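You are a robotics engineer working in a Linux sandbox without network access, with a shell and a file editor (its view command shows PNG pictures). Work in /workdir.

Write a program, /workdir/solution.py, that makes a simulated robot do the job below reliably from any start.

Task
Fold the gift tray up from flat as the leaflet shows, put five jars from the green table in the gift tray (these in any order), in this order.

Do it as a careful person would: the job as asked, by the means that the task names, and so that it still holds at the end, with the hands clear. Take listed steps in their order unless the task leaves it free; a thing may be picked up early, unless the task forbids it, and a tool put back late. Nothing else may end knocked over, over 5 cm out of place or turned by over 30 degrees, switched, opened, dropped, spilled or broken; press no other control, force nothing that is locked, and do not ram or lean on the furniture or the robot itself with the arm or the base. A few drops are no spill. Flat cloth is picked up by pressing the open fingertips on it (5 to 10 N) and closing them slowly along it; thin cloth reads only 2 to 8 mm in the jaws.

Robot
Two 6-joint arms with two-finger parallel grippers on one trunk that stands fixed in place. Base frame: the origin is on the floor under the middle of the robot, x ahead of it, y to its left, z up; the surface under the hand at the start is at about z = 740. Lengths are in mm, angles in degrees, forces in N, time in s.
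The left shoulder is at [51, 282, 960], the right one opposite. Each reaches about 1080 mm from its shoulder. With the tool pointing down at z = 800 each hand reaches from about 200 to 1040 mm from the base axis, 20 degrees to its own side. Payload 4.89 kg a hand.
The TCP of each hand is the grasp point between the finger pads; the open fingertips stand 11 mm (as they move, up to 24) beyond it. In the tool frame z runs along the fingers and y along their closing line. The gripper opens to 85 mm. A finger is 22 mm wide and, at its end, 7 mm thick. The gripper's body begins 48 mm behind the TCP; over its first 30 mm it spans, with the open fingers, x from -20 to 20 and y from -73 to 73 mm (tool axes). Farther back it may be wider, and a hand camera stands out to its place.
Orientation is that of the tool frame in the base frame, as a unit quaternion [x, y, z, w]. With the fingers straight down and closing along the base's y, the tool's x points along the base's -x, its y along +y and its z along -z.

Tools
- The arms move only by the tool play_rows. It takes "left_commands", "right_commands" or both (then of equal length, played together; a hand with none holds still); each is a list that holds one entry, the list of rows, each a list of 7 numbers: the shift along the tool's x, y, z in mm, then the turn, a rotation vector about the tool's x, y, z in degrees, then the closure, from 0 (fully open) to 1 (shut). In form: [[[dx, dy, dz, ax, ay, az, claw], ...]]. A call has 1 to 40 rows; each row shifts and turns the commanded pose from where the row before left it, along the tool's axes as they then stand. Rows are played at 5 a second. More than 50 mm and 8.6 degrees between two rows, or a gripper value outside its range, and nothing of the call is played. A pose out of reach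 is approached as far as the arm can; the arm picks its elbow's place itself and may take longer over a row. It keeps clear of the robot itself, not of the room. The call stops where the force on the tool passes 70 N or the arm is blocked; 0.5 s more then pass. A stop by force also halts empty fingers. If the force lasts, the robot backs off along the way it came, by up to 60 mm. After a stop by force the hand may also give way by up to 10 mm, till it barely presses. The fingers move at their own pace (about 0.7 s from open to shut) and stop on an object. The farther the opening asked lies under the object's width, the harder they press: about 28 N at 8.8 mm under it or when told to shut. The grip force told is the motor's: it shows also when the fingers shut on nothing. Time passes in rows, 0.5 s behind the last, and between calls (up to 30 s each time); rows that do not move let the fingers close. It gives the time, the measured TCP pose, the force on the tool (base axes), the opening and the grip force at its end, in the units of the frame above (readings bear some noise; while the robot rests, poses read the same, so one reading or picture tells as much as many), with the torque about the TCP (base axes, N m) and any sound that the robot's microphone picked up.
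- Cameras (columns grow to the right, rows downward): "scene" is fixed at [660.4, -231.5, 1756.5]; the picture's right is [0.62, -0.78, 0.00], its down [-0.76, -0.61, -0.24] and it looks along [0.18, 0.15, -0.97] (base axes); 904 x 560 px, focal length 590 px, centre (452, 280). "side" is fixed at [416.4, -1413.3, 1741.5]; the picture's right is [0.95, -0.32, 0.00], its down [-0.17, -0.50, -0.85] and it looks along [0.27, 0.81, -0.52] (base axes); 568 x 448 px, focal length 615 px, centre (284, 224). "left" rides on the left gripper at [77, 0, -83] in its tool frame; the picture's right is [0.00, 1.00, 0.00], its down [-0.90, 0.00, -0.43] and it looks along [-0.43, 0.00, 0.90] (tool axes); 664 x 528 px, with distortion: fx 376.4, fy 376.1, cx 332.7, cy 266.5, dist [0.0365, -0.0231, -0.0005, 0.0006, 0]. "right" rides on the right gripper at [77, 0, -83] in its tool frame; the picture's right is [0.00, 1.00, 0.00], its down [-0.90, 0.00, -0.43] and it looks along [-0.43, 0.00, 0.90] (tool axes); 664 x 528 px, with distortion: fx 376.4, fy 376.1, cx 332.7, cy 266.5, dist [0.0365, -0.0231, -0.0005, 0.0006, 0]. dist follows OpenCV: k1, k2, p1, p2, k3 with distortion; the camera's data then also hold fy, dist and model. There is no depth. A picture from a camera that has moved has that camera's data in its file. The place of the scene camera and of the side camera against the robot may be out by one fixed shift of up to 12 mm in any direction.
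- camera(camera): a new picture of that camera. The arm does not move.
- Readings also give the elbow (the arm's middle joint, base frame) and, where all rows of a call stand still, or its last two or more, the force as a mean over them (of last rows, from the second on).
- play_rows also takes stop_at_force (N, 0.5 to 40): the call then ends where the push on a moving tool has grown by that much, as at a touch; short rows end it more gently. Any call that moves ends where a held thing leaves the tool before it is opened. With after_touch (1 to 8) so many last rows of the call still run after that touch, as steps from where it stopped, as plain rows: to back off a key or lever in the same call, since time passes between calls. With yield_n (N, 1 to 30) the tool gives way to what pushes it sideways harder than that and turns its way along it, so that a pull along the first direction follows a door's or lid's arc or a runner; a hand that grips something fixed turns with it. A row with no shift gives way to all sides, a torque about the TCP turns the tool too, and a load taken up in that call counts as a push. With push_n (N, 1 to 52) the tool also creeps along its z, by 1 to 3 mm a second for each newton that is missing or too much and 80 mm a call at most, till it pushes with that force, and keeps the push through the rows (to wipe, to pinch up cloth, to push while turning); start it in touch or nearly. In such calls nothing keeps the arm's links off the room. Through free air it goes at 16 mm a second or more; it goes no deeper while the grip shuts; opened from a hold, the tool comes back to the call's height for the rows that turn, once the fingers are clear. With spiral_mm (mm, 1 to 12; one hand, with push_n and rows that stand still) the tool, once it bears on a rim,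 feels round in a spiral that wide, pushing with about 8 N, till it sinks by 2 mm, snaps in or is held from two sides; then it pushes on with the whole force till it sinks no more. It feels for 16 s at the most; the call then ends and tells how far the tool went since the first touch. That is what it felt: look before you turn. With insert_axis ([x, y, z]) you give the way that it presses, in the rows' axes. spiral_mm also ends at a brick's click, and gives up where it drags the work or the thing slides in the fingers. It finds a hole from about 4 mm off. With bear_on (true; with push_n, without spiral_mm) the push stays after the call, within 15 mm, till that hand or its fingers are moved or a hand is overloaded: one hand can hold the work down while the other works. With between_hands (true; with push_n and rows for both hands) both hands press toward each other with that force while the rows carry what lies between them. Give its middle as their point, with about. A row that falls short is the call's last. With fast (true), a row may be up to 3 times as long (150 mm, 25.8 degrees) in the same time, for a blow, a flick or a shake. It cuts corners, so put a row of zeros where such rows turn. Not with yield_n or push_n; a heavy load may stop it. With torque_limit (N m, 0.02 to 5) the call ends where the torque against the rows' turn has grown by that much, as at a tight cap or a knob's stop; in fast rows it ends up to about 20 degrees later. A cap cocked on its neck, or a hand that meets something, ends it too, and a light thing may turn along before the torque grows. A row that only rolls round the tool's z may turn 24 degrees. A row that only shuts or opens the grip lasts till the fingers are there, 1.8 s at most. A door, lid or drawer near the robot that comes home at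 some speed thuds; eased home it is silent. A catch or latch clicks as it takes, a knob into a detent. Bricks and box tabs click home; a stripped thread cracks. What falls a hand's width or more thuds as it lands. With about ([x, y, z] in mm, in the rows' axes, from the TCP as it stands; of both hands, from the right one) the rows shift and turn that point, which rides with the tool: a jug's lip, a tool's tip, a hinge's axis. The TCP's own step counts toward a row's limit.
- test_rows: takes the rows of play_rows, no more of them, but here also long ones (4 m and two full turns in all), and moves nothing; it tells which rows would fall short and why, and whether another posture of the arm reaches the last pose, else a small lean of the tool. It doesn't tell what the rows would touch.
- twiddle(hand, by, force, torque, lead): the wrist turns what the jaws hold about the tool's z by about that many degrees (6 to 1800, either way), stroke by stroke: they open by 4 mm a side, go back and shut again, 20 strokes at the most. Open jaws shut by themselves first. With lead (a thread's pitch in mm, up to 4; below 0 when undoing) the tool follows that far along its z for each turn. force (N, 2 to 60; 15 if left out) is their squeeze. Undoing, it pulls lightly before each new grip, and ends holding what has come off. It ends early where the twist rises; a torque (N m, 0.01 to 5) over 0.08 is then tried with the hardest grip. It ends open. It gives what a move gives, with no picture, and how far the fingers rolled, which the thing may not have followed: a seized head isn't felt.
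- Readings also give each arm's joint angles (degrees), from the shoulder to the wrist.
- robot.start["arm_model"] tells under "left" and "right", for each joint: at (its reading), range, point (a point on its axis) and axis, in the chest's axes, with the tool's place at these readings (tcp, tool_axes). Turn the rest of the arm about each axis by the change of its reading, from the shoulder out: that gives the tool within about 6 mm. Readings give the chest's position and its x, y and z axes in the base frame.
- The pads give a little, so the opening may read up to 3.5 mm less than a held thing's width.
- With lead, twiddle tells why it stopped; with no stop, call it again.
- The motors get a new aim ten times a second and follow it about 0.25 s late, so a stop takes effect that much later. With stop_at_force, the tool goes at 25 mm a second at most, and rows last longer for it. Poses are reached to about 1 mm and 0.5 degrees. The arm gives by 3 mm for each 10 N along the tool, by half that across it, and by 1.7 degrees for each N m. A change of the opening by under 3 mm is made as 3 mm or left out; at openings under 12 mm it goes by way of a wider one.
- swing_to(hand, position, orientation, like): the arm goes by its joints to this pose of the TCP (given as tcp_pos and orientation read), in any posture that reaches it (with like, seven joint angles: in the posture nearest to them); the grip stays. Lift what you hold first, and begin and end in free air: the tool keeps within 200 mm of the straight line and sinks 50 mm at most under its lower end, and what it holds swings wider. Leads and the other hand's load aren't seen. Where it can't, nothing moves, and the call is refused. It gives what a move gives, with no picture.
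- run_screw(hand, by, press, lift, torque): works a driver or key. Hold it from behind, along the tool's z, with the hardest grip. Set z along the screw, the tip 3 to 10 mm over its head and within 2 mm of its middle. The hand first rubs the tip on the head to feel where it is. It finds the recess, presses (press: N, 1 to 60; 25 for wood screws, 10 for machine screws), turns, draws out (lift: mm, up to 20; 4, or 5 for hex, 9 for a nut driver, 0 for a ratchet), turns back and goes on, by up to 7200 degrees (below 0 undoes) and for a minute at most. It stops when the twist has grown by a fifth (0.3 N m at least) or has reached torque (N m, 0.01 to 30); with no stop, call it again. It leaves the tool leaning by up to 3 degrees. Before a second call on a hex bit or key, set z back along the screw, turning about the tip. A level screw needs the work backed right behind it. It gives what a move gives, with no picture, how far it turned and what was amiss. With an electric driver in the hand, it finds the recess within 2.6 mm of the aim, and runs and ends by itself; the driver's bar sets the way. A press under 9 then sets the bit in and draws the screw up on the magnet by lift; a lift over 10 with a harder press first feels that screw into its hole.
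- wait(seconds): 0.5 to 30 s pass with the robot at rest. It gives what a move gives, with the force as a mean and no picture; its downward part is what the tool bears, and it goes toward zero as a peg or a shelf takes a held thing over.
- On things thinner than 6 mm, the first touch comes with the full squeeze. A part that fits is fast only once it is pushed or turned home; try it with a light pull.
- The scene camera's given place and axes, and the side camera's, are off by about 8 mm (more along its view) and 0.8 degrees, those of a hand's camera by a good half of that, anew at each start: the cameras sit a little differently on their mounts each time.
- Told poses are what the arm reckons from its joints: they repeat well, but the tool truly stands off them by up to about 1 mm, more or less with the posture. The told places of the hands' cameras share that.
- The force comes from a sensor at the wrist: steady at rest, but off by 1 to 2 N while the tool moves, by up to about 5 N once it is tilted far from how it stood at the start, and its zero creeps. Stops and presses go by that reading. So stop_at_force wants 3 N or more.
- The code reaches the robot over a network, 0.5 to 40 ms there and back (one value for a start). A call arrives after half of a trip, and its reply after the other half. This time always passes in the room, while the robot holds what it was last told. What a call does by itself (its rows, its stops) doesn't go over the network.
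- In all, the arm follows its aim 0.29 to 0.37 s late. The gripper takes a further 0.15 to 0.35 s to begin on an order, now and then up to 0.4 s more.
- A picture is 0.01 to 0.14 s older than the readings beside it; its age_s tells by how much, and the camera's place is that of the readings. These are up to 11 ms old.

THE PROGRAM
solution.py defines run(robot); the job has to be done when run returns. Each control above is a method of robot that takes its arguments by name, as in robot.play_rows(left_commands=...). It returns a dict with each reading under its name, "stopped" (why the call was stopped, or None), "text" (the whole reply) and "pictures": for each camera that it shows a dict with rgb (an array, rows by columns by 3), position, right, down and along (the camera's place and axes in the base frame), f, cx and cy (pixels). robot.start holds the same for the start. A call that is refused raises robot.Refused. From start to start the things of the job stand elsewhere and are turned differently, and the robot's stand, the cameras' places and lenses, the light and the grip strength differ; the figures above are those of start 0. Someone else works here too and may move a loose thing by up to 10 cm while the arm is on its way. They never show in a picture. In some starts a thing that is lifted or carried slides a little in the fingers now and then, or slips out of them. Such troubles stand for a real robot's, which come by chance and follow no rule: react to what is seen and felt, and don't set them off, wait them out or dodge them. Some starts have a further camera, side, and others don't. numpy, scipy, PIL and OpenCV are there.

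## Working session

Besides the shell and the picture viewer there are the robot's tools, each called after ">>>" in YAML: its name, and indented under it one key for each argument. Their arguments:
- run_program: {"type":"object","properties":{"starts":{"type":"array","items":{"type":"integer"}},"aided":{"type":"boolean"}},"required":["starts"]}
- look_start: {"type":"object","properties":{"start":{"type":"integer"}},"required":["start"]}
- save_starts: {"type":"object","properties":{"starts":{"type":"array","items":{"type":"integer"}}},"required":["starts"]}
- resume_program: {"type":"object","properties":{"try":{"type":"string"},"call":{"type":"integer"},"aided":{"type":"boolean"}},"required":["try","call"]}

Start 0 reads:
time_s: 0.0
left_tcp_pos: [539.7, 255.1, 974.8]
left_orientation: [0.0, 1.0, 0.001, 0.0]
left_wrist_force: [0.0, 0.0, 0.0]
left_wrist_torque: [0.0, 0.0, 0.0]
left_gripper_width: 85.3
left_finger_force: 0.0
left_joint angles: [3.7, 4.6, 0.0, 110.6, 115.2, 90.1, 3.7]
left_elbow: [94.0, 411.0, 1383.7]
right_tcp_pos: [691.4, -277.9, 1013.5]
right_orientation: [0.0, 1.0, 0.0, 0.001]
right_wrist_force: [0.0, 0.0, 0.0]
right_wrist_torque: [0.0, 0.0, 0.0]
right_gripper_width: 85.3
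right_finger_force: 0.1
right_joint angles: [0.8, 21.3, 0.0, 83.6, 105.0, 90.0, 0.8]
right_elbow: [214.0, -411.1, 1356.0]
chest position: [0.1, 0.0, 959.8]
chest axes: [[1.0, -0.0004, 0.0], [0.0004, 1.0, 0.0], [0.0, 0.0, 1.0]]
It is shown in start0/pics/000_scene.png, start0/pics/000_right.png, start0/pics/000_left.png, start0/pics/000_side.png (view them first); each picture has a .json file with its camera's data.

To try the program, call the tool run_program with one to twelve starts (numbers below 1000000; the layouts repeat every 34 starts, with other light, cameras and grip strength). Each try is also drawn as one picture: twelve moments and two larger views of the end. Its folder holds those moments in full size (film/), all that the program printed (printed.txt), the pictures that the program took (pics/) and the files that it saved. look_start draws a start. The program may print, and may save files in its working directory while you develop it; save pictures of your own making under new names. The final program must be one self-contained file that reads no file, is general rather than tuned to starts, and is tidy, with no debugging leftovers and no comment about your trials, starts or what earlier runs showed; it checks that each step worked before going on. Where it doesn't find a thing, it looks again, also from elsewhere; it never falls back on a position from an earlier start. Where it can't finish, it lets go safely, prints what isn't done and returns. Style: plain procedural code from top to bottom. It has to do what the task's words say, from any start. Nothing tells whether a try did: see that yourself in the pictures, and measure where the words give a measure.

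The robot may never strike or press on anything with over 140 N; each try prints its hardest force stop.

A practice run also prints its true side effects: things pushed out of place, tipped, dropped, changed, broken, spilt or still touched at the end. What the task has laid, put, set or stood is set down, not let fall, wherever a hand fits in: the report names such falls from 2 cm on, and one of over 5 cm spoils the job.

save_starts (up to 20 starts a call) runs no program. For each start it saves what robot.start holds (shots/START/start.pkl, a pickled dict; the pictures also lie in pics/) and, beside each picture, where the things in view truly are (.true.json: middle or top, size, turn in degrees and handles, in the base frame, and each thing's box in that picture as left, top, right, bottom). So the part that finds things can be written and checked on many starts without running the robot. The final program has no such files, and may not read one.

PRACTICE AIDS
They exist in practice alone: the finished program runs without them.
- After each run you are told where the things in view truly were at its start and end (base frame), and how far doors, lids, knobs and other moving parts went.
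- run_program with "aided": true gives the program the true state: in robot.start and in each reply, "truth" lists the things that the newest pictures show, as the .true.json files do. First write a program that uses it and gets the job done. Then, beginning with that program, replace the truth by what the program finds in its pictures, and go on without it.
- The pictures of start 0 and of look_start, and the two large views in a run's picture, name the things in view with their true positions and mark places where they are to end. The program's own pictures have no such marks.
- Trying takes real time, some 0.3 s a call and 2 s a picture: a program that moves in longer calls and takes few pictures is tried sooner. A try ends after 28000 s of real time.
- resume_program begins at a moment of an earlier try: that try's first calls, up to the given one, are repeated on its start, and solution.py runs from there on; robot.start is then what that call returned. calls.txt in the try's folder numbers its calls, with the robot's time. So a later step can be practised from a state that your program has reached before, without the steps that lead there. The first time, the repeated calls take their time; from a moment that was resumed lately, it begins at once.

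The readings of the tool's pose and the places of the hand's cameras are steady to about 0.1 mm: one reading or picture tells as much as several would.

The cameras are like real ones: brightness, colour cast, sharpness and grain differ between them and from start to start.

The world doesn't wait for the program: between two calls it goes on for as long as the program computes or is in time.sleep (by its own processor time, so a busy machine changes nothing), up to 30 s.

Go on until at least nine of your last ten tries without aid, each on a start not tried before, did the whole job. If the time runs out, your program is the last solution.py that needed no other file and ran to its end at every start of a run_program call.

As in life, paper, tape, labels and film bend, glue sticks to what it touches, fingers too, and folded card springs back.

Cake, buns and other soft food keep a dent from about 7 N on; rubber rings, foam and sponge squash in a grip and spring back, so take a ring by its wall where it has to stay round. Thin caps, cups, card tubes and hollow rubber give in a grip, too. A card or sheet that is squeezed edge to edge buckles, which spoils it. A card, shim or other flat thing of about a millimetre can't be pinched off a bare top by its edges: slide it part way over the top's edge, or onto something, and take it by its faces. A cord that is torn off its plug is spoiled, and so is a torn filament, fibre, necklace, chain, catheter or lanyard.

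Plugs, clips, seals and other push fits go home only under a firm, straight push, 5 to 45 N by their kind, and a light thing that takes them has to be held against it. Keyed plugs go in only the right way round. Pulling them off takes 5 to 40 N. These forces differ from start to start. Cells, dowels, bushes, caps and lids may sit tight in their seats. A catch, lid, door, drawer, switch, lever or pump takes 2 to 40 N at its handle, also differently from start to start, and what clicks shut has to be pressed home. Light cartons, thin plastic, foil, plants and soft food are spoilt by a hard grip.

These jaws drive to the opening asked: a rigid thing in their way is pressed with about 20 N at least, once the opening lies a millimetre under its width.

```bash
cd /workdir && ls -laR . | head -60 && cat start0/pics/*.json; nproc; free -g; python3 -V
```

```text
.:
total 16
drwxr-xr-x  4 agent agent 4096 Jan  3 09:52 .
drwxr-xr-x 22 root  root  4096 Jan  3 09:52 ..
drwxr-xr-x  2 agent agent 4096 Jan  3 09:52 pics
drwxr-xr-x  3 agent agent 4096 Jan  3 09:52 start0

./pics:
total 8
drwxr-xr-x 2 agent agent 4096 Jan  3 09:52 .
drwxr-xr-x 4 agent agent 4096 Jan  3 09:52 ..

./start0:
total 12
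drwxr-xr-x 3 agent agent 4096 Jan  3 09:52 .
drwxr-xr-x 4 agent agent 4096 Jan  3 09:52 ..
drwxr-xr-x 2 agent agent 4096 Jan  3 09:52 pics

./start0/pics:
total 2076
drwxr-xr-x 2 agent agent   4096 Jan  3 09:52 .
drwxr-xr-x 3 agent agent   4096 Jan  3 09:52 ..
-rw-r--r-- 1 agent agent    271 Jan  1  1970 000_left.json
-rw-r--r-- 1 agent agent 470159 Jan  1  1970 000_left.png
-rw-r--r-- 1 agent agent    273 Jan  1  1970 000_right.json
-rw-r--r-- 1 agent agent 491516 Jan  1  1970 000_right.png
-rw-r--r-- 1 agent agent    197 Jan  1  1970 000_scene.json
-rw-r--r-- 1 agent agent 757933 Jan  1  1970 000_scene.png
-rw-r--r-- 1 agent agent    197 Jan  1  1970 000_side.json
-rw-r--r-- 1 agent agent 375196 Jan  1  1970 000_side.png
{"position": [463.4, 253.9, 1058.7], "right": [-0.0004, 1.0, 0.001], "down": [0.9022, -0.0001, 0.4314], "along": [0.4314, 0.001, -0.9022], "f": 376.4, "cx": 332.7, "cy": 266.5, "fy": 376.1, "dist": [0.0365, -0.0231, -0.0005, 0.0006, 0], "model": "radial", "age_s": 0.021}{"position": [614.6, -276.7, 1097.0], "right": [0.0001, 1.0, 0.0005], "down": [0.9016, -0.0003, 0.4326], "along": [0.4326, 0.0003, -0.9016], "f": 376.4, "cx": 332.7, "cy": 266.5, "fy": 376.1, "dist": [0.0365, -0.0231, -0.0005, 0.0006, 0], "model": "radial", "age_s": 0.018}{"position": [660.4, -231.5, 1756.5], "right": [0.6244, -0.7811, 0.0], "down": [-0.7589, -0.6067, -0.2367], "along": [0.1849, 0.1478, -0.9716], "f": 590.1, "cx": 452.0, "cy": 280.0, "age_s": 0.027}{"position": [416.4, -1413.3, 1741.5], "right": [0.9488, -0.316, 0.0], "down": [-0.1652, -0.4958, -0.8526], "along": [0.2694, 0.8089, -0.5226], "f": 615.4, "cx": 284.0, "cy": 224.0, "age_s": 0.024}2
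               total        used        free      shared  buff/cache   available
Mem:               3           0           3           0           0           3
Swap:              0           0           0
Python 3.13.15
```

View /workdir/start0/pics/000_scene.png

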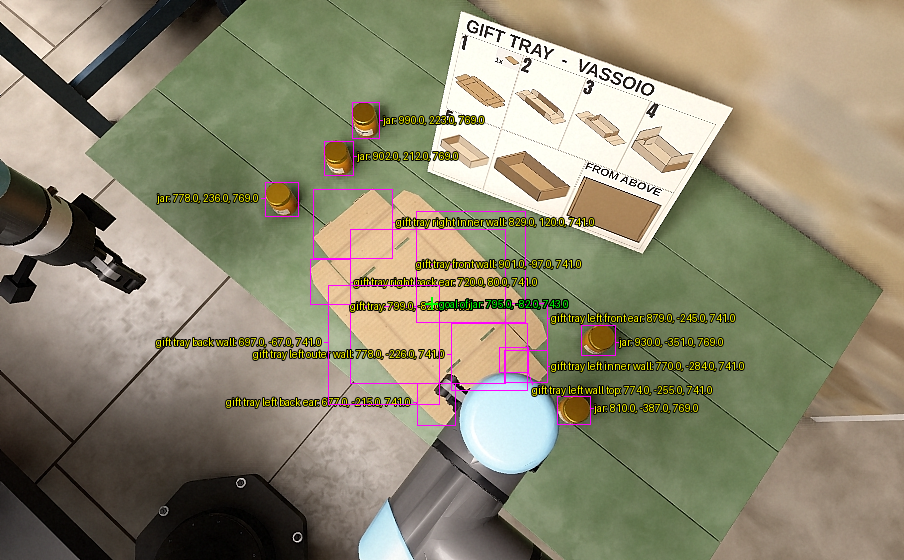

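View /workdir/start0/pics/000_right.png

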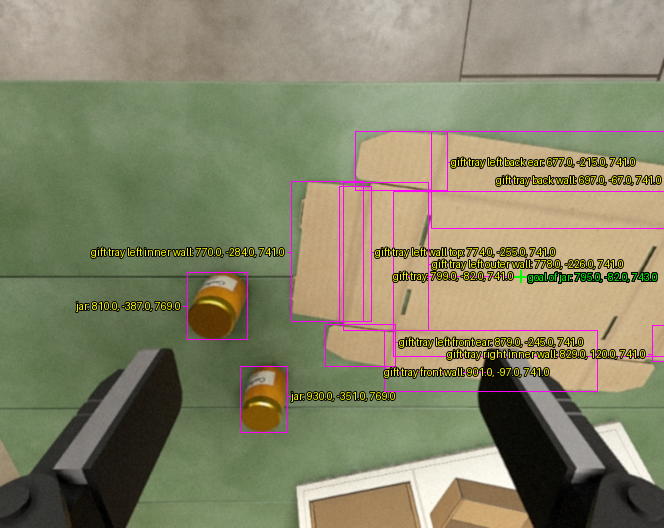

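View /workdir/start0/pics/000_left.png

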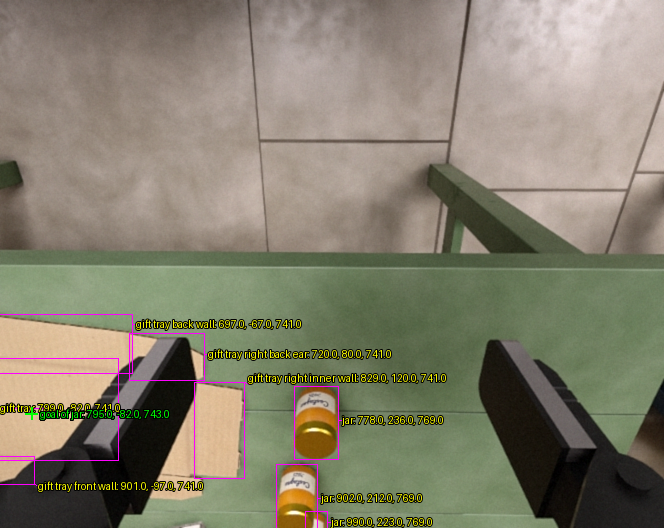

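View /workdir/start0/pics/000_side.png

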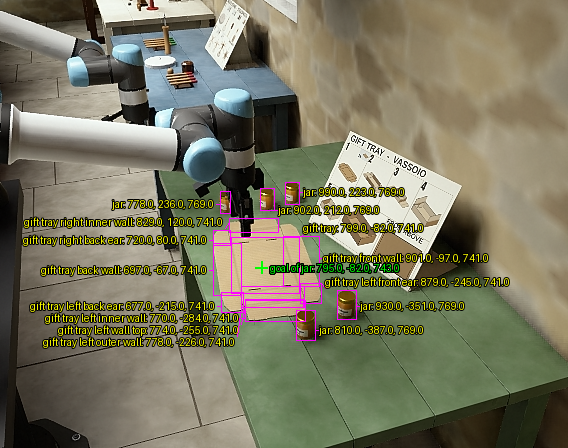

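>>> save_starts:
  starts: [0,1,2,3,4,5,6,7,8,9,10,11,12,13,14,15,16,17,18,19]

```text
shots/0: start.pkl, pics/000_scene.true.json, pics/000_right.true.json, pics/000_left.true.json, pics/000_side.true.json
shots/1: start.pkl, pics/000_scene.true.json, pics/000_right.true.json, pics/000_left.true.json, pics/000_side.true.json
shots/2: start.pkl, pics/000_scene.true.json, pics/000_right.true.json, pics/000_left.true.json, pics/000_side.true.json
shots/3: start.pkl, pics/000_scene.true.json, pics/000_right.true.json, pics/000_left.true.json, pics/000_side.true.json
shots/4: start.pkl, pics/000_scene.true.json, pics/000_right.true.json, pics/000_left.true.json, pics/000_side.true.json
shots/5: start.pkl, pics/000_scene.true.json, pics/000_right.true.json, pics/000_left.true.json, pics/000_side.true.json
shots/6: start.pkl, pics/000_scene.true.json, pics/000_right.true.json, pics/000_left.true.json, pics/000_side.true.json
shots/7: start.pkl, pics/000_scene.true.json, pics/000_right.true.json, pics/000_left.true.json, pics/000_side.true.json
shots/8: start.pkl, pics/000_scene.true.json, pics/000_right.true.json, pics/000_left.true.json, pics/000_side.true.json
shots/9: start.pkl, pics/000_scene.true.json, pics/000_right.true.json, pics/000_left.true.json, pics/000_side.true.json
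shots/10: start.pkl, pics/000_scene.true.json, pics/000_right.true.json, pics/000_left.true.json, pics/000_side.true.json
shots/11: start.pkl, pics/000_scene.true.json, pics/000_right.true.json, pics/000_left.true.json, pics/000_side.true.json
shots/12: start.pkl, pics/000_scene.true.json, pics/000_right.true.json, pics/000_left.true.json, pics/000_side.true.json
shots/13: start.pkl, pics/000_scene.true.json, pics/000_right.true.json, pics/000_left.true.json, pics/000_side.true.json
shots/14: start.pkl, pics/000_scene.true.json, pics/000_right.true.json, pics/000_left.true.json, pics/000_side.true.json
shots/15: start.pkl, pics/000_scene.true.json, pics/000_right.true.json, pics/000_left.true.json, pics/000_side.true.json
shots/16: start.pkl, pics/000_scene.true.json, pics/000_right.true.json, pics/000_left.true.json, pics/000_side.true.json
shots/17: start.pkl, pics/000_scene.true.json, pics/000_right.true.json, pics/000_left.true.json, pics/000_side.true.json
shots/18: start.pkl, pics/000_scene.true.json, pics/000_right.true.json, pics/000_left.true.json, pics/000_side.true.json
shots/19: start.pkl, pics/000_scene.true.json, pics/000_right.true.json, pics/000_left.true.json, pics/000_side.true.json
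```

```bash
cd /workdir && ls shots/0 shots/0/pics; cat shots/0/pics/000_scene.true.json; python3 -c "
import pickle
d=pickle.load(open('shots/0/start.pkl','rb'))
for k,v in d.items():
    if k=='pictures':
        for c,p in v.items(): print(c,{kk:(vv.shape if kk=='rgb' else vv) for kk,vv in p.items()})
    else: print(k,':',v)
"; pip list 2>/dev/null
```

```text
shots/0:
pics
start.pkl

shots/0/pics:
000_left.json
000_left.png
000_left.true.json
000_right.json
000_right.png
000_right.true.json
000_scene.json
000_scene.png
000_scene.true.json
000_side.json
000_side.png
000_side.true.json
{"time_s": 0.0, "things": [{"name": "gift tray", "centre": [799.0, -82.0, 741.0], "size": [236.0, 153.0, 3.0], "yaw": 82.0, "tilt": 0, "foot_top_z": [740.0, 743.0], "box": [350, 229, 505, 383]}, {"name": "jar", "centre": [902.0, 212.0, 769.0], "size": [44.0, 44.0, 58.0], "yaw": -91.0, "tilt": 0, "foot_top_z": [740.0, 798.0], "box": [324, 141, 353, 175]}, {"name": "gift tray inside", "top": [795.0, -82.0, 743.0], "size": [192.0, 126.0], "yaw": 82.0}, {"name": "jar", "centre": [990.0, 223.0, 769.0], "size": [44.0, 44.0, 58.0], "yaw": -79.0, "tilt": 0, "foot_top_z": [740.0, 798.0], "box": [352, 102, 379, 138]}, {"name": "jar", "centre": [930.0, -351.0, 769.0], "size": [44.0, 44.0, 58.0], "yaw": -53.0, "tilt": 0, "foot_top_z": [740.0, 798.0], "box": [581, 325, 615, 355]}, {"name": "jar", "centre": [778.0, 236.0, 769.0], "size": [44.0, 44.0, 58.0], "yaw": -83.0, "tilt": 0, "foot_top_z": [740.0, 798.0], "box": [265, 182, 298, 216]}, {"name": "jar", "centre": [810.0, -387.0, 769.0], "size": [44.0, 44.0, 58.0], "yaw": -70.0, "tilt": 0, "foot_top_z": [740.0, 798.0], "box": [557, 396, 590, 424]}, {"name": "gift tray left back ear", "centre": [677.0, -215.0, 741.0], "handles": [[677.0, -246.0, 741.0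]], "moves": "turns", "axis": [-0.99, 0.14, 0.0], "pivot": [680.0, -181.0, 741.0], "now": 0.0, "shut_open": [90.0, 0.0], "box": [417, 383, 455, 425]}, {"name": "gift tray left inner wall", "centre": [770.0, -284.0, 741.0], "handles": [[767.0, -302.0, 741.0]], "moves": "turns", "axis": [-0.99, 0.14, 0.0], "pivot": [774.0, -258.0, 741.0], "now": 0.0, "shut_open": [90.0, 0.0], "box": [504, 350, 547, 382]}, {"name": "gift tray left wall top", "centre": [774.0, -255.0, 741.0], "moves": "turns", "axis": [-0.99, 0.14, 0.0], "pivot": [775.0, -252.0, 741.0], "now": 0.0, "shut_open": [90.0, 0.0], "box": [499, 347, 528, 372]}, {"name": "gift tray left outer wall", "centre": [778.0, -226.0, 741.0], "moves": "turns", "axis": [-0.99, 0.14, 0.0], "pivot": [782.0, -199.0, 741.0], "now": 0.0, "shut_open": [90.0, 0.0], "box": [451, 323, 527, 390]}, {"name": "gift tray left front ear", "centre": [879.0, -245.0, 741.0], "handles": [[870.0, -274.0, 741.0]], "moves": "turns", "axis": [-0.99, 0.14, 0.0], "pivot": [885.0, -211.0, 741.0], "now": 0.0, "shut_open": [90.0, 0.0], "box": [505, 303, 547, 350]}, {"name": "gift tray right back ear", "centre": [720.0, 80.0, 741.0], "handles": [[729.0, 109.0, 741.0]], "moves": "turns", "axis": [0.99, -0.14, 0.0], "pivot": [713.0, 46.0, 741.0], "now": 0.0, "shut_open": [90.0, 0.0], "box": [310, 259, 350, 304]}, {"name": "gift tray back wall", "centre": [697.0, -67.0, 741.0], "moves": "turns", "axis": [0.14, 0.99, 0.0], "pivot": [724.0, -71.0, 741.0], "now": 0.0, "shut_open": [90.0, 0.0], "box": [328, 285, 439, 404]}, {"name": "gift tray front wall", "centre": [901.0, -97.0, 741.0], "moves": "turns", "axis": [-0.14, -0.99, 0.0], "pivot": [875.0, -93.0, 741.0], "now": 0.0, "shut_open": [90.0, 0.0], "box": [416, 211, 525, 322]}, {"name": "gift tray right inner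 wall", "centre": [829.0, 120.0, 741.0], "handles": [[831.0, 138.0, 741.0]], "moves": "turns", "axis": [0.99, -0.14, 0.0], "pivot": [825.0, 94.0, 741.0], "now": 0.0, "shut_open": [90.0, 0.0], "box": [313, 189, 392, 258]}]}stopped : None
text : time_s: 0.0
left_tcp_pos: [539.7, 255.1, 974.8]
left_orientation: [0.0, 1.0, 0.001, 0.0]
left_wrist_force: [0.0, 0.0, 0.0]
left_wrist_torque: [0.0, 0.0, 0.0]
left_gripper_width: 85.3
left_finger_force: 0.0
left_joint angles: [3.7, 4.6, 0.0, 110.6, 115.2, 90.1, 3.7]
left_elbow: [94.0, 411.0, 1383.7]
right_tcp_pos: [691.4, -277.9, 1013.5]
right_orientation: [0.0, 1.0, 0.0, 0.001]
right_wrist_force: [0.0, 0.0, 0.0]
right_wrist_torque: [0.0, 0.0, 0.0]
right_gripper_width: 85.3
right_finger_force: 0.1
right_joint angles: [0.8, 21.3, 0.0, 83.6, 105.0, 90.0, 0.8]
right_elbow: [214.0, -411.1, 1356.0]
chest position: [0.1, 0.0, 959.8]
chest axes: [[1.0, -0.0004, 0.0], [0.0004, 1.0, 0.0], [0.0, 0.0, 1.0]]
time_s : 0.0
left_tcp_pos : [539.7, 255.1, 974.8]
left_orientation : [0.0, 1.0, 0.001, 0.0]
left_wrist_force : [0.0, 0.0, 0.0]
left_wrist_torque : [0.0, 0.0, 0.0]
left_gripper_width : 85.3
left_finger_force : 0.0
left_joint angles : [3.7, 4.6, 0.0, 110.6, 115.2, 90.1, 3.7]
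left_elbow : [94.0, 411.0, 1383.7]
right_tcp_pos : [691.4, -277.9, 1013.5]
right_orientation : [0.0, 1.0, 0.0, 0.001]
right_wrist_force : [0.0, 0.0, 0.0]
right_wrist_torque : [0.0, 0.0, 0.0]
right_gripper_width : 85.3
right_finger_force : 0.1
right_joint angles : [0.8, 21.3, 0.0, 83.6, 105.0, 90.0, 0.8]
right_elbow : [214.0, -411.1, 1356.0]
chest position : [0.1, 0.0, 959.8]
chest axes : [[1.0, -0.0004, 0.0], [0.0004, 1.0, 0.0], [0.0, 0.0, 1.0]]
scene {'position': array([ 660.4, -231.5, 1756.5]), 'right': array([ 0.6244, -0.7811,  0.    ]), 'down': array([-0.7589, -0.6067, -0.2367]), 'along': array([ 0.1849,  0.1478, -0.9716]), 'f': 590.1, 'cx': 452.0, 'cy': 280.0, 'age_s': 0.027, 'rgb': (560, 904, 3)}
right {'position': array([ 614.6, -276.7, 1097. ]), 'right': array([1.e-04, 1.e+00, 5.e-04]), 'down': array([ 9.016e-01, -3.000e-04,  4.326e-01]), 'along': array([ 4.326e-01,  3.000e-04, -9.016e-01]), 'f': 376.4, 'cx': 332.7, 'cy': 266.5, 'fy': 376.1, 'dist': array([ 0.0365, -0.0231, -0.0005,  0.0006,  0.    ]), 'model': 'radial', 'age_s': 0.018, 'rgb': (528, 664, 3)}
left {'position': array([ 463.4,  253.9, 1058.7]), 'right': array([-4.e-04,  1.e+00,  1.e-03]), 'down': array([ 9.022e-01, -1.000e-04,  4.314e-01]), 'along': array([ 0.4314,  0.001 , -0.9022]), 'f': 376.4, 'cx': 332.7, 'cy': 266.5, 'fy': 376.1, 'dist': array([ 0.0365, -0.0231, -0.0005,  0.0006,  0.    ]), 'model': 'radial', 'age_s': 0.021, 'rgb': (528, 664, 3)}
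side {'position': array([  416.4, -1413.3,  1741.5]), 'right': array([ 0.9488, -0.316 ,  0.    ]), 'down': array([-0.1652, -0.4958, -0.8526]), 'along': array([ 0.2694,  0.8089, -0.5226]), 'f': 615.4, 'cx': 284.0, 'cy': 224.0, 'age_s': 0.024, 'rgb': (448, 568, 3)}
arm_model : {'left': {'at': [3.65, 4.63, 0.0, 110.56, 115.21, 90.05, 3.67], 'range': [[-170.0, 170.0], [-95.0, 112.0], [0.0, 0.0], [2.0, 164.0], [-66.0, 273.0], [-170.0, 170.0], [-175.0, 175.0]], 'point': [[60.0, 420.0, 0.0], [51.2, 282.3, 0.0], [51.2, 282.3, 0.0], [93.8, 410.8, 423.6], [447.8, 388.2, 256.8], [439.7, 261.5, 256.8], [539.5, 255.2, 156.8]], 'axis': [[0.0, 0.0, -1.0], [0.0637, 0.998, 0.0], [0.0, 0.0, 0.0], [0.0637, 0.998, 0.0], [-0.0637, -0.998, 0.0], [0.998, -0.0637, 0.0003], [-0.0004, -0.0009, 1.0]], 'slides': [False, False, False, False, False, False, False], 'tcp': [539.6, 255.3, 14.7], 'tool_axes': [[-1.0, -0.0003, -0.0004], [-0.0003, 1.0, 0.0009], [0.0004, 0.0009, -1.0]]}, 'right': {'at': [0.75, 21.27, 0.0, 83.63, 105.01, 90.0, 0.77], 'range': [[-170.0, 170.0], [-95.0, 112.0], [0.0, 0.0], [2.0, 164.0], [-66.0, 273.0], [-170.0, 170.0], [-175.0, 175.0]], 'point': [[60.0, -420.0, 0.0], [58.2, -282.0, 0.0], [58.2, -282.0, 0.0], [214.1, -411.0, 396.0], [592.9, -406.0, 295.2], [591.2, -279.0, 295.2], [691.4, -277.7, 195.4]], 'axis': [[0.0, 0.0, 1.0], [-0.0132, 0.9999, 0.0], [0.0, 0.0, 0.0], [-0.0132, 0.9999, 0.0], [0.0132, -0.9999, 0.0], [-0.9999, -0.0132, -0.0019], [0.0019, 0.0001, -1.0]], 'slides': [False, False, False, False, False, False, False], 'tcp': [691.6, -277.7, 53.4], 'tool_axes': [[-1.0, 0.0002, -0.0019], [0.0002, 1.0, 0.0001], [0.0019, 0.0001, -1.0]]}}
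```

>>> save_starts:
  starts: [20,21,22,23,24,25,26,27,28,29,30,31,32,33]

```text
shots/20: start.pkl, pics/000_scene.true.json, pics/000_right.true.json, pics/000_left.true.json, pics/000_side.true.json
shots/21: start.pkl, pics/000_scene.true.json, pics/000_right.true.json, pics/000_left.true.json, pics/000_side.true.json
shots/22: start.pkl, pics/000_scene.true.json, pics/000_right.true.json, pics/000_left.true.json, pics/000_side.true.json
shots/23: start.pkl, pics/000_scene.true.json, pics/000_right.true.json, pics/000_left.true.json, pics/000_side.true.json
shots/24: start.pkl, pics/000_scene.true.json, pics/000_right.true.json, pics/000_left.true.json, pics/000_side.true.json
shots/25: start.pkl, pics/000_scene.true.json, pics/000_right.true.json, pics/000_left.true.json, pics/000_side.true.json
shots/26: start.pkl, pics/000_scene.true.json, pics/000_right.true.json, pics/000_left.true.json, pics/000_side.true.json
shots/27: start.pkl, pics/000_scene.true.json, pics/000_right.true.json, pics/000_left.true.json, pics/000_side.true.json
shots/28: start.pkl, pics/000_scene.true.json, pics/000_right.true.json, pics/000_left.true.json, pics/000_side.true.json
shots/29: start.pkl, pics/000_scene.true.json, pics/000_right.true.json, pics/000_left.true.json, pics/000_side.true.json
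shots/30: start.pkl, pics/000_scene.true.json, pics/000_right.true.json, pics/000_left.true.json, pics/000_side.true.json
shots/31: start.pkl, pics/000_scene.true.json, pics/000_right.true.json, pics/000_left.true.json, pics/000_side.true.json
shots/32: start.pkl, pics/000_scene.true.json, pics/000_right.true.json, pics/000_left.true.json, pics/000_side.true.json
shots/33: start.pkl, pics/000_scene.true.json, pics/000_right.true.json, pics/000_left.true.json, pics/000_side.true.json
```

```bash
cd /workdir && mkdir -p v && python3 -c "
import pickle, json, numpy as np
from PIL import Image
for s in range(34):
    d=pickle.load(open(f'shots/{s}/start.pkl','rb'))
    th={}
    jars=set()
    for c in d['pictures']:
        for t in json.load(open(f'shots/{s}/pics/000_{c}.true.json'))['things']:
            if t['name']=='jar': jars.add(tuple(t['centre'][:2])+tuple(t['size'][1:]))
            else: th[t['name']]=t
    g=th['gift tray']
    print(s,list(d['pictures']),g['centre'],g['size'],g['yaw'],th['gift tray inside']['size'],sorted(jars), [k for k in th if not k.startswith('gift')], d['chest position'], d['chest axes'][0])
ims=[Image.open(f'shots/{s}/pics/000_scene.png') for s in range(34)]
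print([i.size for i in ims])
for k in range(3):
    W=Image.new('RGB',(1800,1600))
    for i,im in enumerate(ims[k*12:k*12+12]):
        im=im.copy(); im.thumbnail((600,400)); W.paste(im,((i%3)*600,(i//3)*400))
    W.save(f'v/scenes{k}.png')
im=ims[0].crop((410,0,750,270)).resize((1700,1350),Image.LANCZOS); im.save('v/leaf0.png')
"
```

```text
0 ['scene', 'right', 'left', 'side'] [799.0, -82.0, 741.0] [236.0, 153.0, 3.0] 82.0 [192.0, 126.0] [(778.0, 236.0, 44.0, 58.0), (810.0, -387.0, 44.0, 58.0), (902.0, 212.0, 44.0, 58.0), (930.0, -351.0, 44.0, 58.0), (990.0, 223.0, 44.0, 58.0)] [] [0.1, 0.0, 959.8] [1.0, -0.0004, 0.0]
1 ['scene', 'right', 'left', 'side'] [717.0, -38.0, 741.0] [236.0, 153.0, 3.0] -81.0 [192.0, 126.0] [(709.0, 311.0, 44.0, 58.0), (745.0, -457.0, 44.0, 58.0), (775.0, 222.0, 44.0, 58.0), (893.0, -359.0, 44.0, 58.0), (925.0, 205.0, 44.0, 58.0)] [] [0.1, -0.1, 960.1] [1.0, -0.0004, 0.0]
2 ['scene', 'right', 'left', 'side'] [858.0, -1.0, 741.0] [236.0, 153.0, 3.0] -74.0 [192.0, 126.0] [(750.0, 268.0, 44.0, 58.0), (782.0, -364.0, 44.0, 58.0), (861.0, 263.0, 44.0, 58.0), (909.0, -381.0, 44.0, 58.0), (914.0, 347.0, 44.0, 58.0)] [] [-0.1, 0.0, 960.0] [1.0, -0.0004, 0.0]
3 ['scene', 'right', 'left', 'side'] [779.0, -20.0, 741.0] [236.0, 153.0, 3.0] 84.0 [192.0, 126.0] [(706.0, 253.0, 44.0, 58.0), (758.0, -326.0, 44.0, 58.0), (811.0, 303.0, 44.0, 58.0), (834.0, -370.0, 44.0, 58.0), (994.0, 248.0, 44.0, 58.0)] [] [-0.1, -0.1, 959.9] [1.0, -0.0004, 0.0]
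4 ['scene', 'right', 'left', 'side'] [824.0, 91.0, 741.0] [236.0, 153.0, 3.0] -76.0 [192.0, 126.0] [(744.0, 358.0, 44.0, 58.0), (789.0, -304.0, 44.0, 58.0), (841.0, 414.0, 44.0, 58.0), (898.0, -210.0, 44.0, 58.0), (960.0, 271.0, 44.0, 58.0)] [] [-0.1, -0.1, 960.1] [1.0, -0.0004, 0.0]
5 ['scene', 'right', 'left', 'side'] [797.0, -15.0, 741.0] [236.0, 153.0, 3.0] 133.0 [192.0, 126.0] [(767.0, -396.0, 44.0, 58.0), (770.0, -235.0, 44.0, 58.0), (810.0, 273.0, 44.0, 58.0), (954.0, 232.0, 44.0, 58.0), (961.0, 354.0, 44.0, 58.0)] [] [0.0, 0.1, 960.1] [1.0, -0.0004, 0.0]
6 ['scene', 'right', 'left', 'side'] [764.0, -17.0, 741.0] [236.0, 153.0, 3.0] -67.0 [192.0, 126.0] [(782.0, 387.0, 44.0, 58.0), (807.0, 307.0, 44.0, 58.0), (877.0, -294.0, 44.0, 58.0), (973.0, -389.0, 44.0, 58.0), (989.0, 277.0, 44.0, 58.0)] [] [-0.1, -0.1, 960.1] [1.0, -0.0004, 0.0]
7 ['scene', 'right', 'left', 'side'] [826.0, 88.0, 741.0] [236.0, 153.0, 3.0] -96.0 [192.0, 126.0] [(825.0, -226.0, 44.0, 58.0), (855.0, 341.0, 44.0, 58.0), (982.0, 458.0, 44.0, 58.0), (997.0, 251.0, 44.0, 58.0), (1056.0, -302.0, 44.0, 58.0)] [] [0.1, -0.1, 960.3] [1.0, -0.0004, 0.0]
8 ['scene', 'right', 'left', 'side'] [807.0, 14.0, 741.0] [236.0, 153.0, 3.0] 78.0 [192.0, 126.0] [(710.0, 309.0, 44.0, 58.0), (790.0, 375.0, 44.0, 58.0), (924.0, -222.0, 44.0, 58.0), (930.0, -342.0, 44.0, 58.0), (1030.0, 318.0, 44.0, 58.0)] [] [-0.2, -0.0, 960.1] [1.0, -0.0004, 0.0]
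9 ['scene', 'right', 'left', 'side'] [716.0, 9.0, 741.0] [236.0, 153.0, 3.0] -66.0 [192.0, 126.0] [(833.0, 267.0, 44.0, 58.0), (839.0, -363.0, 44.0, 58.0), (960.0, -447.0, 44.0, 58.0), (984.0, 211.0, 44.0, 58.0), (1013.0, 297.0, 44.0, 58.0)] [] [-0.1, 0.0, 960.1] [1.0, -0.0004, 0.0]
10 ['scene', 'right', 'left', 'side'] [813.0, -14.0, 741.0] [236.0, 153.0, 3.0] 110.0 [192.0, 126.0] [(733.0, 264.0, 44.0, 58.0), (828.0, -425.0, 44.0, 58.0), (859.0, 308.0, 44.0, 58.0), (912.0, 427.0, 44.0, 58.0), (976.0, -283.0, 44.0, 58.0)] [] [0.0, -0.0, 959.9] [1.0, -0.0004, 0.0]
11 ['scene', 'right', 'left', 'side'] [841.0, -33.0, 741.0] [236.0, 153.0, 3.0] -83.0 [192.0, 126.0] [(736.0, 249.0, 44.0, 58.0), (766.0, -469.0, 44.0, 58.0), (830.0, 362.0, 44.0, 58.0), (848.0, 269.0, 44.0, 58.0), (929.0, -316.0, 44.0, 58.0)] [] [0.1, -0.0, 960.0] [1.0, -0.0004, 0.0]
12 ['scene', 'right', 'left', 'side'] [719.0, 8.0, 741.0] [236.0, 153.0, 3.0] -113.0 [192.0, 126.0] [(709.0, 360.0, 44.0, 58.0), (778.0, -404.0, 44.0, 58.0), (827.0, -297.0, 44.0, 58.0), (834.0, 306.0, 44.0, 58.0), (1036.0, 252.0, 44.0, 58.0)] [] [-0.1, -0.0, 960.0] [1.0, -0.0004, 0.0]
13 ['scene', 'right', 'left', 'side'] [776.0, 53.0, 741.0] [236.0, 153.0, 3.0] 75.0 [192.0, 126.0] [(710.0, 286.0, 44.0, 58.0), (788.0, 339.0, 44.0, 58.0), (908.0, -296.0, 44.0, 58.0), (928.0, -400.0, 44.0, 58.0), (1050.0, 240.0, 44.0, 58.0)] [] [-0.2, 0.1, 960.0] [1.0, 0.0, 0.0]
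14 ['scene', 'right', 'left', 'side'] [810.0, -1.0, 741.0] [236.0, 153.0, 3.0] 97.0 [192.0, 126.0] [(797.0, 270.0, 44.0, 58.0), (816.0, -327.0, 44.0, 58.0), (890.0, 307.0, 44.0, 58.0), (948.0, -398.0, 44.0, 58.0), (1055.0, 264.0, 44.0, 58.0)] [] [0.1, 0.0, 959.9] [1.0, -0.0004, 0.0]
15 ['scene', 'right', 'left', 'side'] [771.0, 29.0, 741.0] [236.0, 153.0, 3.0] -114.0 [192.0, 126.0] [(845.0, 403.0, 44.0, 58.0), (865.0, -265.0, 44.0, 58.0), (908.0, 265.0, 44.0, 58.0), (929.0, -354.0, 44.0, 58.0), (1021.0, 291.0, 44.0, 58.0)] [] [0.1, 0.1, 959.9] [1.0, -0.0004, 0.0]
16 ['scene', 'right', 'left', 'side'] [759.0, 63.0, 741.0] [236.0, 153.0, 3.0] 57.0 [192.0, 126.0] [(714.0, 395.0, 44.0, 58.0), (757.0, 301.0, 44.0, 58.0), (863.0, -394.0, 44.0, 58.0), (875.0, -253.0, 44.0, 58.0), (1005.0, 262.0, 44.0, 58.0)] [] [-0.0, 0.0, 960.0] [1.0, -0.0004, 0.0]
17 ['scene', 'right', 'left', 'side'] [849.0, 2.0, 741.0] [236.0, 153.0, 3.0] -93.0 [192.0, 126.0] [(835.0, 325.0, 44.0, 58.0), (883.0, 438.0, 44.0, 58.0), (885.0, -263.0, 44.0, 58.0), (994.0, -383.0, 44.0, 58.0), (994.0, 326.0, 44.0, 58.0)] [] [-0.0, -0.1, 960.0] [1.0, -0.0004, 0.0]
18 ['scene', 'right', 'left', 'side'] [765.0, -85.0, 741.0] [236.0, 153.0, 3.0] -92.0 [192.0, 126.0] [(742.0, 242.0, 44.0, 58.0), (758.0, 317.0, 44.0, 58.0), (815.0, -442.0, 44.0, 58.0), (850.0, 274.0, 44.0, 58.0), (909.0, -300.0, 44.0, 58.0)] [] [-0.1, -0.2, 960.0] [1.0, -0.0004, 0.0]
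19 ['scene', 'right', 'left', 'side'] [769.0, 42.0, 741.0] [236.0, 153.0, 3.0] 114.0 [192.0, 126.0] [(849.0, -280.0, 44.0, 58.0), (851.0, 251.0, 44.0, 58.0), (944.0, 210.0, 44.0, 58.0), (963.0, -397.0, 44.0, 58.0), (967.0, 402.0, 44.0, 58.0)] [] [-0.1, -0.0, 960.0] [1.0, -0.0004, 0.0]
20 ['scene', 'right', 'left', 'side'] [839.0, -105.0, 741.0] [236.0, 153.0, 3.0] -78.0 [192.0, 126.0] [(768.0, 288.0, 44.0, 58.0), (773.0, -384.0, 44.0, 58.0), (852.0, 196.0, 44.0, 58.0), (995.0, -376.0, 44.0, 58.0), (1010.0, 248.0, 44.0, 58.0)] [] [0.0, 0.1, 960.0] [1.0, -0.0004, 0.0]
21 ['scene', 'right', 'left', 'side'] [729.0, 5.0, 741.0] [236.0, 153.0, 3.0] 57.0 [192.0, 126.0] [(770.0, 300.0, 44.0, 58.0), (920.0, 266.0, 44.0, 58.0), (929.0, -307.0, 44.0, 58.0), (986.0, 359.0, 44.0, 58.0), (1007.0, -338.0, 44.0, 58.0)] [] [0.1, -0.1, 959.9] [1.0, -0.0004, 0.0]
22 ['scene', 'right', 'left', 'side'] [810.0, 24.0, 741.0] [236.0, 153.0, 3.0] -106.0 [192.0, 126.0] [(754.0, 297.0, 44.0, 58.0), (769.0, -274.0, 44.0, 58.0), (837.0, 339.0, 44.0, 58.0), (945.0, 416.0, 44.0, 58.0), (967.0, -396.0, 44.0, 58.0)] [] [-0.0, -0.1, 960.1] [1.0, -0.0004, 0.0]
23 ['scene', 'right', 'left', 'side'] [858.0, 13.0, 741.0] [236.0, 153.0, 3.0] -63.0 [192.0, 126.0] [(810.0, -243.0, 44.0, 58.0), (821.0, 459.0, 44.0, 58.0), (832.0, 372.0, 44.0, 58.0), (885.0, 294.0, 44.0, 58.0), (922.0, -361.0, 44.0, 58.0)] [] [-0.2, -0.1, 959.9] [1.0, -0.0004, 0.0]
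24 ['scene', 'right', 'left', 'side'] [773.0, -100.0, 741.0] [236.0, 153.0, 3.0] -127.0 [192.0, 126.0] [(751.0, 418.0, 44.0, 58.0), (779.0, 287.0, 44.0, 58.0), (836.0, -309.0, 44.0, 58.0), (944.0, -290.0, 44.0, 58.0), (1007.0, 300.0, 44.0, 58.0)] [] [-0.1, 0.0, 960.2] [1.0, -0.0004, 0.0]
25 ['scene', 'right', 'left', 'side'] [795.0, 73.0, 741.0] [236.0, 153.0, 3.0] -74.0 [192.0, 126.0] [(775.0, -264.0, 44.0, 58.0), (826.0, 335.0, 44.0, 58.0), (869.0, -292.0, 44.0, 58.0), (960.0, 329.0, 44.0, 58.0), (962.0, 473.0, 44.0, 58.0)] [] [-0.1, -0.2, 960.0] [1.0, -0.0004, 0.0]
26 ['scene', 'right', 'left', 'side'] [827.0, 32.0, 741.0] [236.0, 153.0, 3.0] -74.0 [192.0, 126.0] [(801.0, 391.0, 44.0, 58.0), (825.0, -415.0, 44.0, 58.0), (860.0, -280.0, 44.0, 58.0), (977.0, 313.0, 44.0, 58.0), (989.0, 207.0, 44.0, 58.0)] [] [0.1, 0.1, 960.0] [1.0, -0.0004, 0.0]
27 ['scene', 'right', 'left', 'side'] [751.0, -19.0, 741.0] [236.0, 153.0, 3.0] -125.0 [192.0, 126.0] [(830.0, -424.0, 44.0, 58.0), (842.0, 303.0, 44.0, 58.0), (897.0, -260.0, 44.0, 58.0), (932.0, 413.0, 44.0, 58.0), (971.0, 309.0, 44.0, 58.0)] [] [0.2, -0.0, 959.9] [1.0, -0.0004, 0.0]
28 ['scene', 'right', 'left', 'side'] [792.0, 39.0, 741.0] [236.0, 153.0, 3.0] -97.0 [192.0, 126.0] [(775.0, -319.0, 44.0, 58.0), (840.0, 308.0, 44.0, 58.0), (846.0, -415.0, 44.0, 58.0), (963.0, 400.0, 44.0, 58.0), (989.0, 252.0, 44.0, 58.0)] [] [0.0, -0.1, 960.1] [1.0, -0.0004, 0.0]
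29 ['scene', 'right', 'left', 'side'] [772.0, -65.0, 741.0] [236.0, 153.0, 3.0] -87.0 [192.0, 126.0] [(843.0, 325.0, 44.0, 58.0), (862.0, -426.0, 44.0, 58.0), (899.0, 186.0, 44.0, 58.0), (900.0, -313.0, 44.0, 58.0), (957.0, 267.0, 44.0, 58.0)] [] [0.1, 0.1, 959.9] [1.0, -0.0004, 0.0]
30 ['scene', 'right', 'left', 'side'] [800.0, -160.0, 741.0] [236.0, 153.0, 3.0] 95.0 [192.0, 126.0] [(772.0, 202.0, 44.0, 58.0), (874.0, 171.0, 44.0, 58.0), (911.0, -491.0, 44.0, 58.0), (953.0, 246.0, 44.0, 58.0), (960.0, -365.0, 44.0, 58.0)] [] [0.0, 0.0, 960.0] [1.0, -0.0004, 0.0]
31 ['scene', 'right', 'left', 'side'] [847.0, 4.0, 741.0] [236.0, 153.0, 3.0] -84.0 [192.0, 126.0] [(811.0, 355.0, 44.0, 58.0), (825.0, 449.0, 44.0, 58.0), (877.0, -284.0, 44.0, 58.0), (972.0, 360.0, 44.0, 58.0), (979.0, -255.0, 44.0, 58.0)] [] [0.1, -0.1, 960.1] [1.0, -0.0004, 0.0]
32 ['scene', 'right', 'left', 'side'] [779.0, 40.0, 741.0] [236.0, 153.0, 3.0] -100.0 [192.0, 126.0] [(778.0, 342.0, 44.0, 58.0), (862.0, -260.0, 44.0, 58.0), (896.0, 369.0, 44.0, 58.0), (906.0, 460.0, 44.0, 58.0), (992.0, -339.0, 44.0, 58.0)] [] [0.1, -0.1, 960.0] [1.0, -0.0004, 0.0]
33 ['scene', 'right', 'left', 'side'] [721.0, 91.0, 741.0] [236.0, 153.0, 3.0] -111.0 [192.0, 126.0] [(787.0, 441.0, 44.0, 58.0), (806.0, -255.0, 44.0, 58.0), (918.0, -354.0, 44.0, 58.0), (934.0, 309.0, 44.0, 58.0), (1013.0, 343.0, 44.0, 58.0)] [] [0.1, -0.2, 960.0] [1.0, -0.0004, 0.0]
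[(904, 560), (904, 560), (904, 560), (904, 560), (904, 560), (904, 560), (904, 560), (904, 560), (904, 560), (904, 560), (904, 560), (904, 560), (904, 560), (904, 560), (904, 560), (904, 560), (904, 560), (904, 560), (904, 560), (904, 560), (904, 560), (904, 560), (904, 560), (904, 560), (904, 560), (904, 560), (904, 560), (904, 560), (904, 560), (904, 560), (904, 560), (904, 560), (904, 560), (904, 560)]
```

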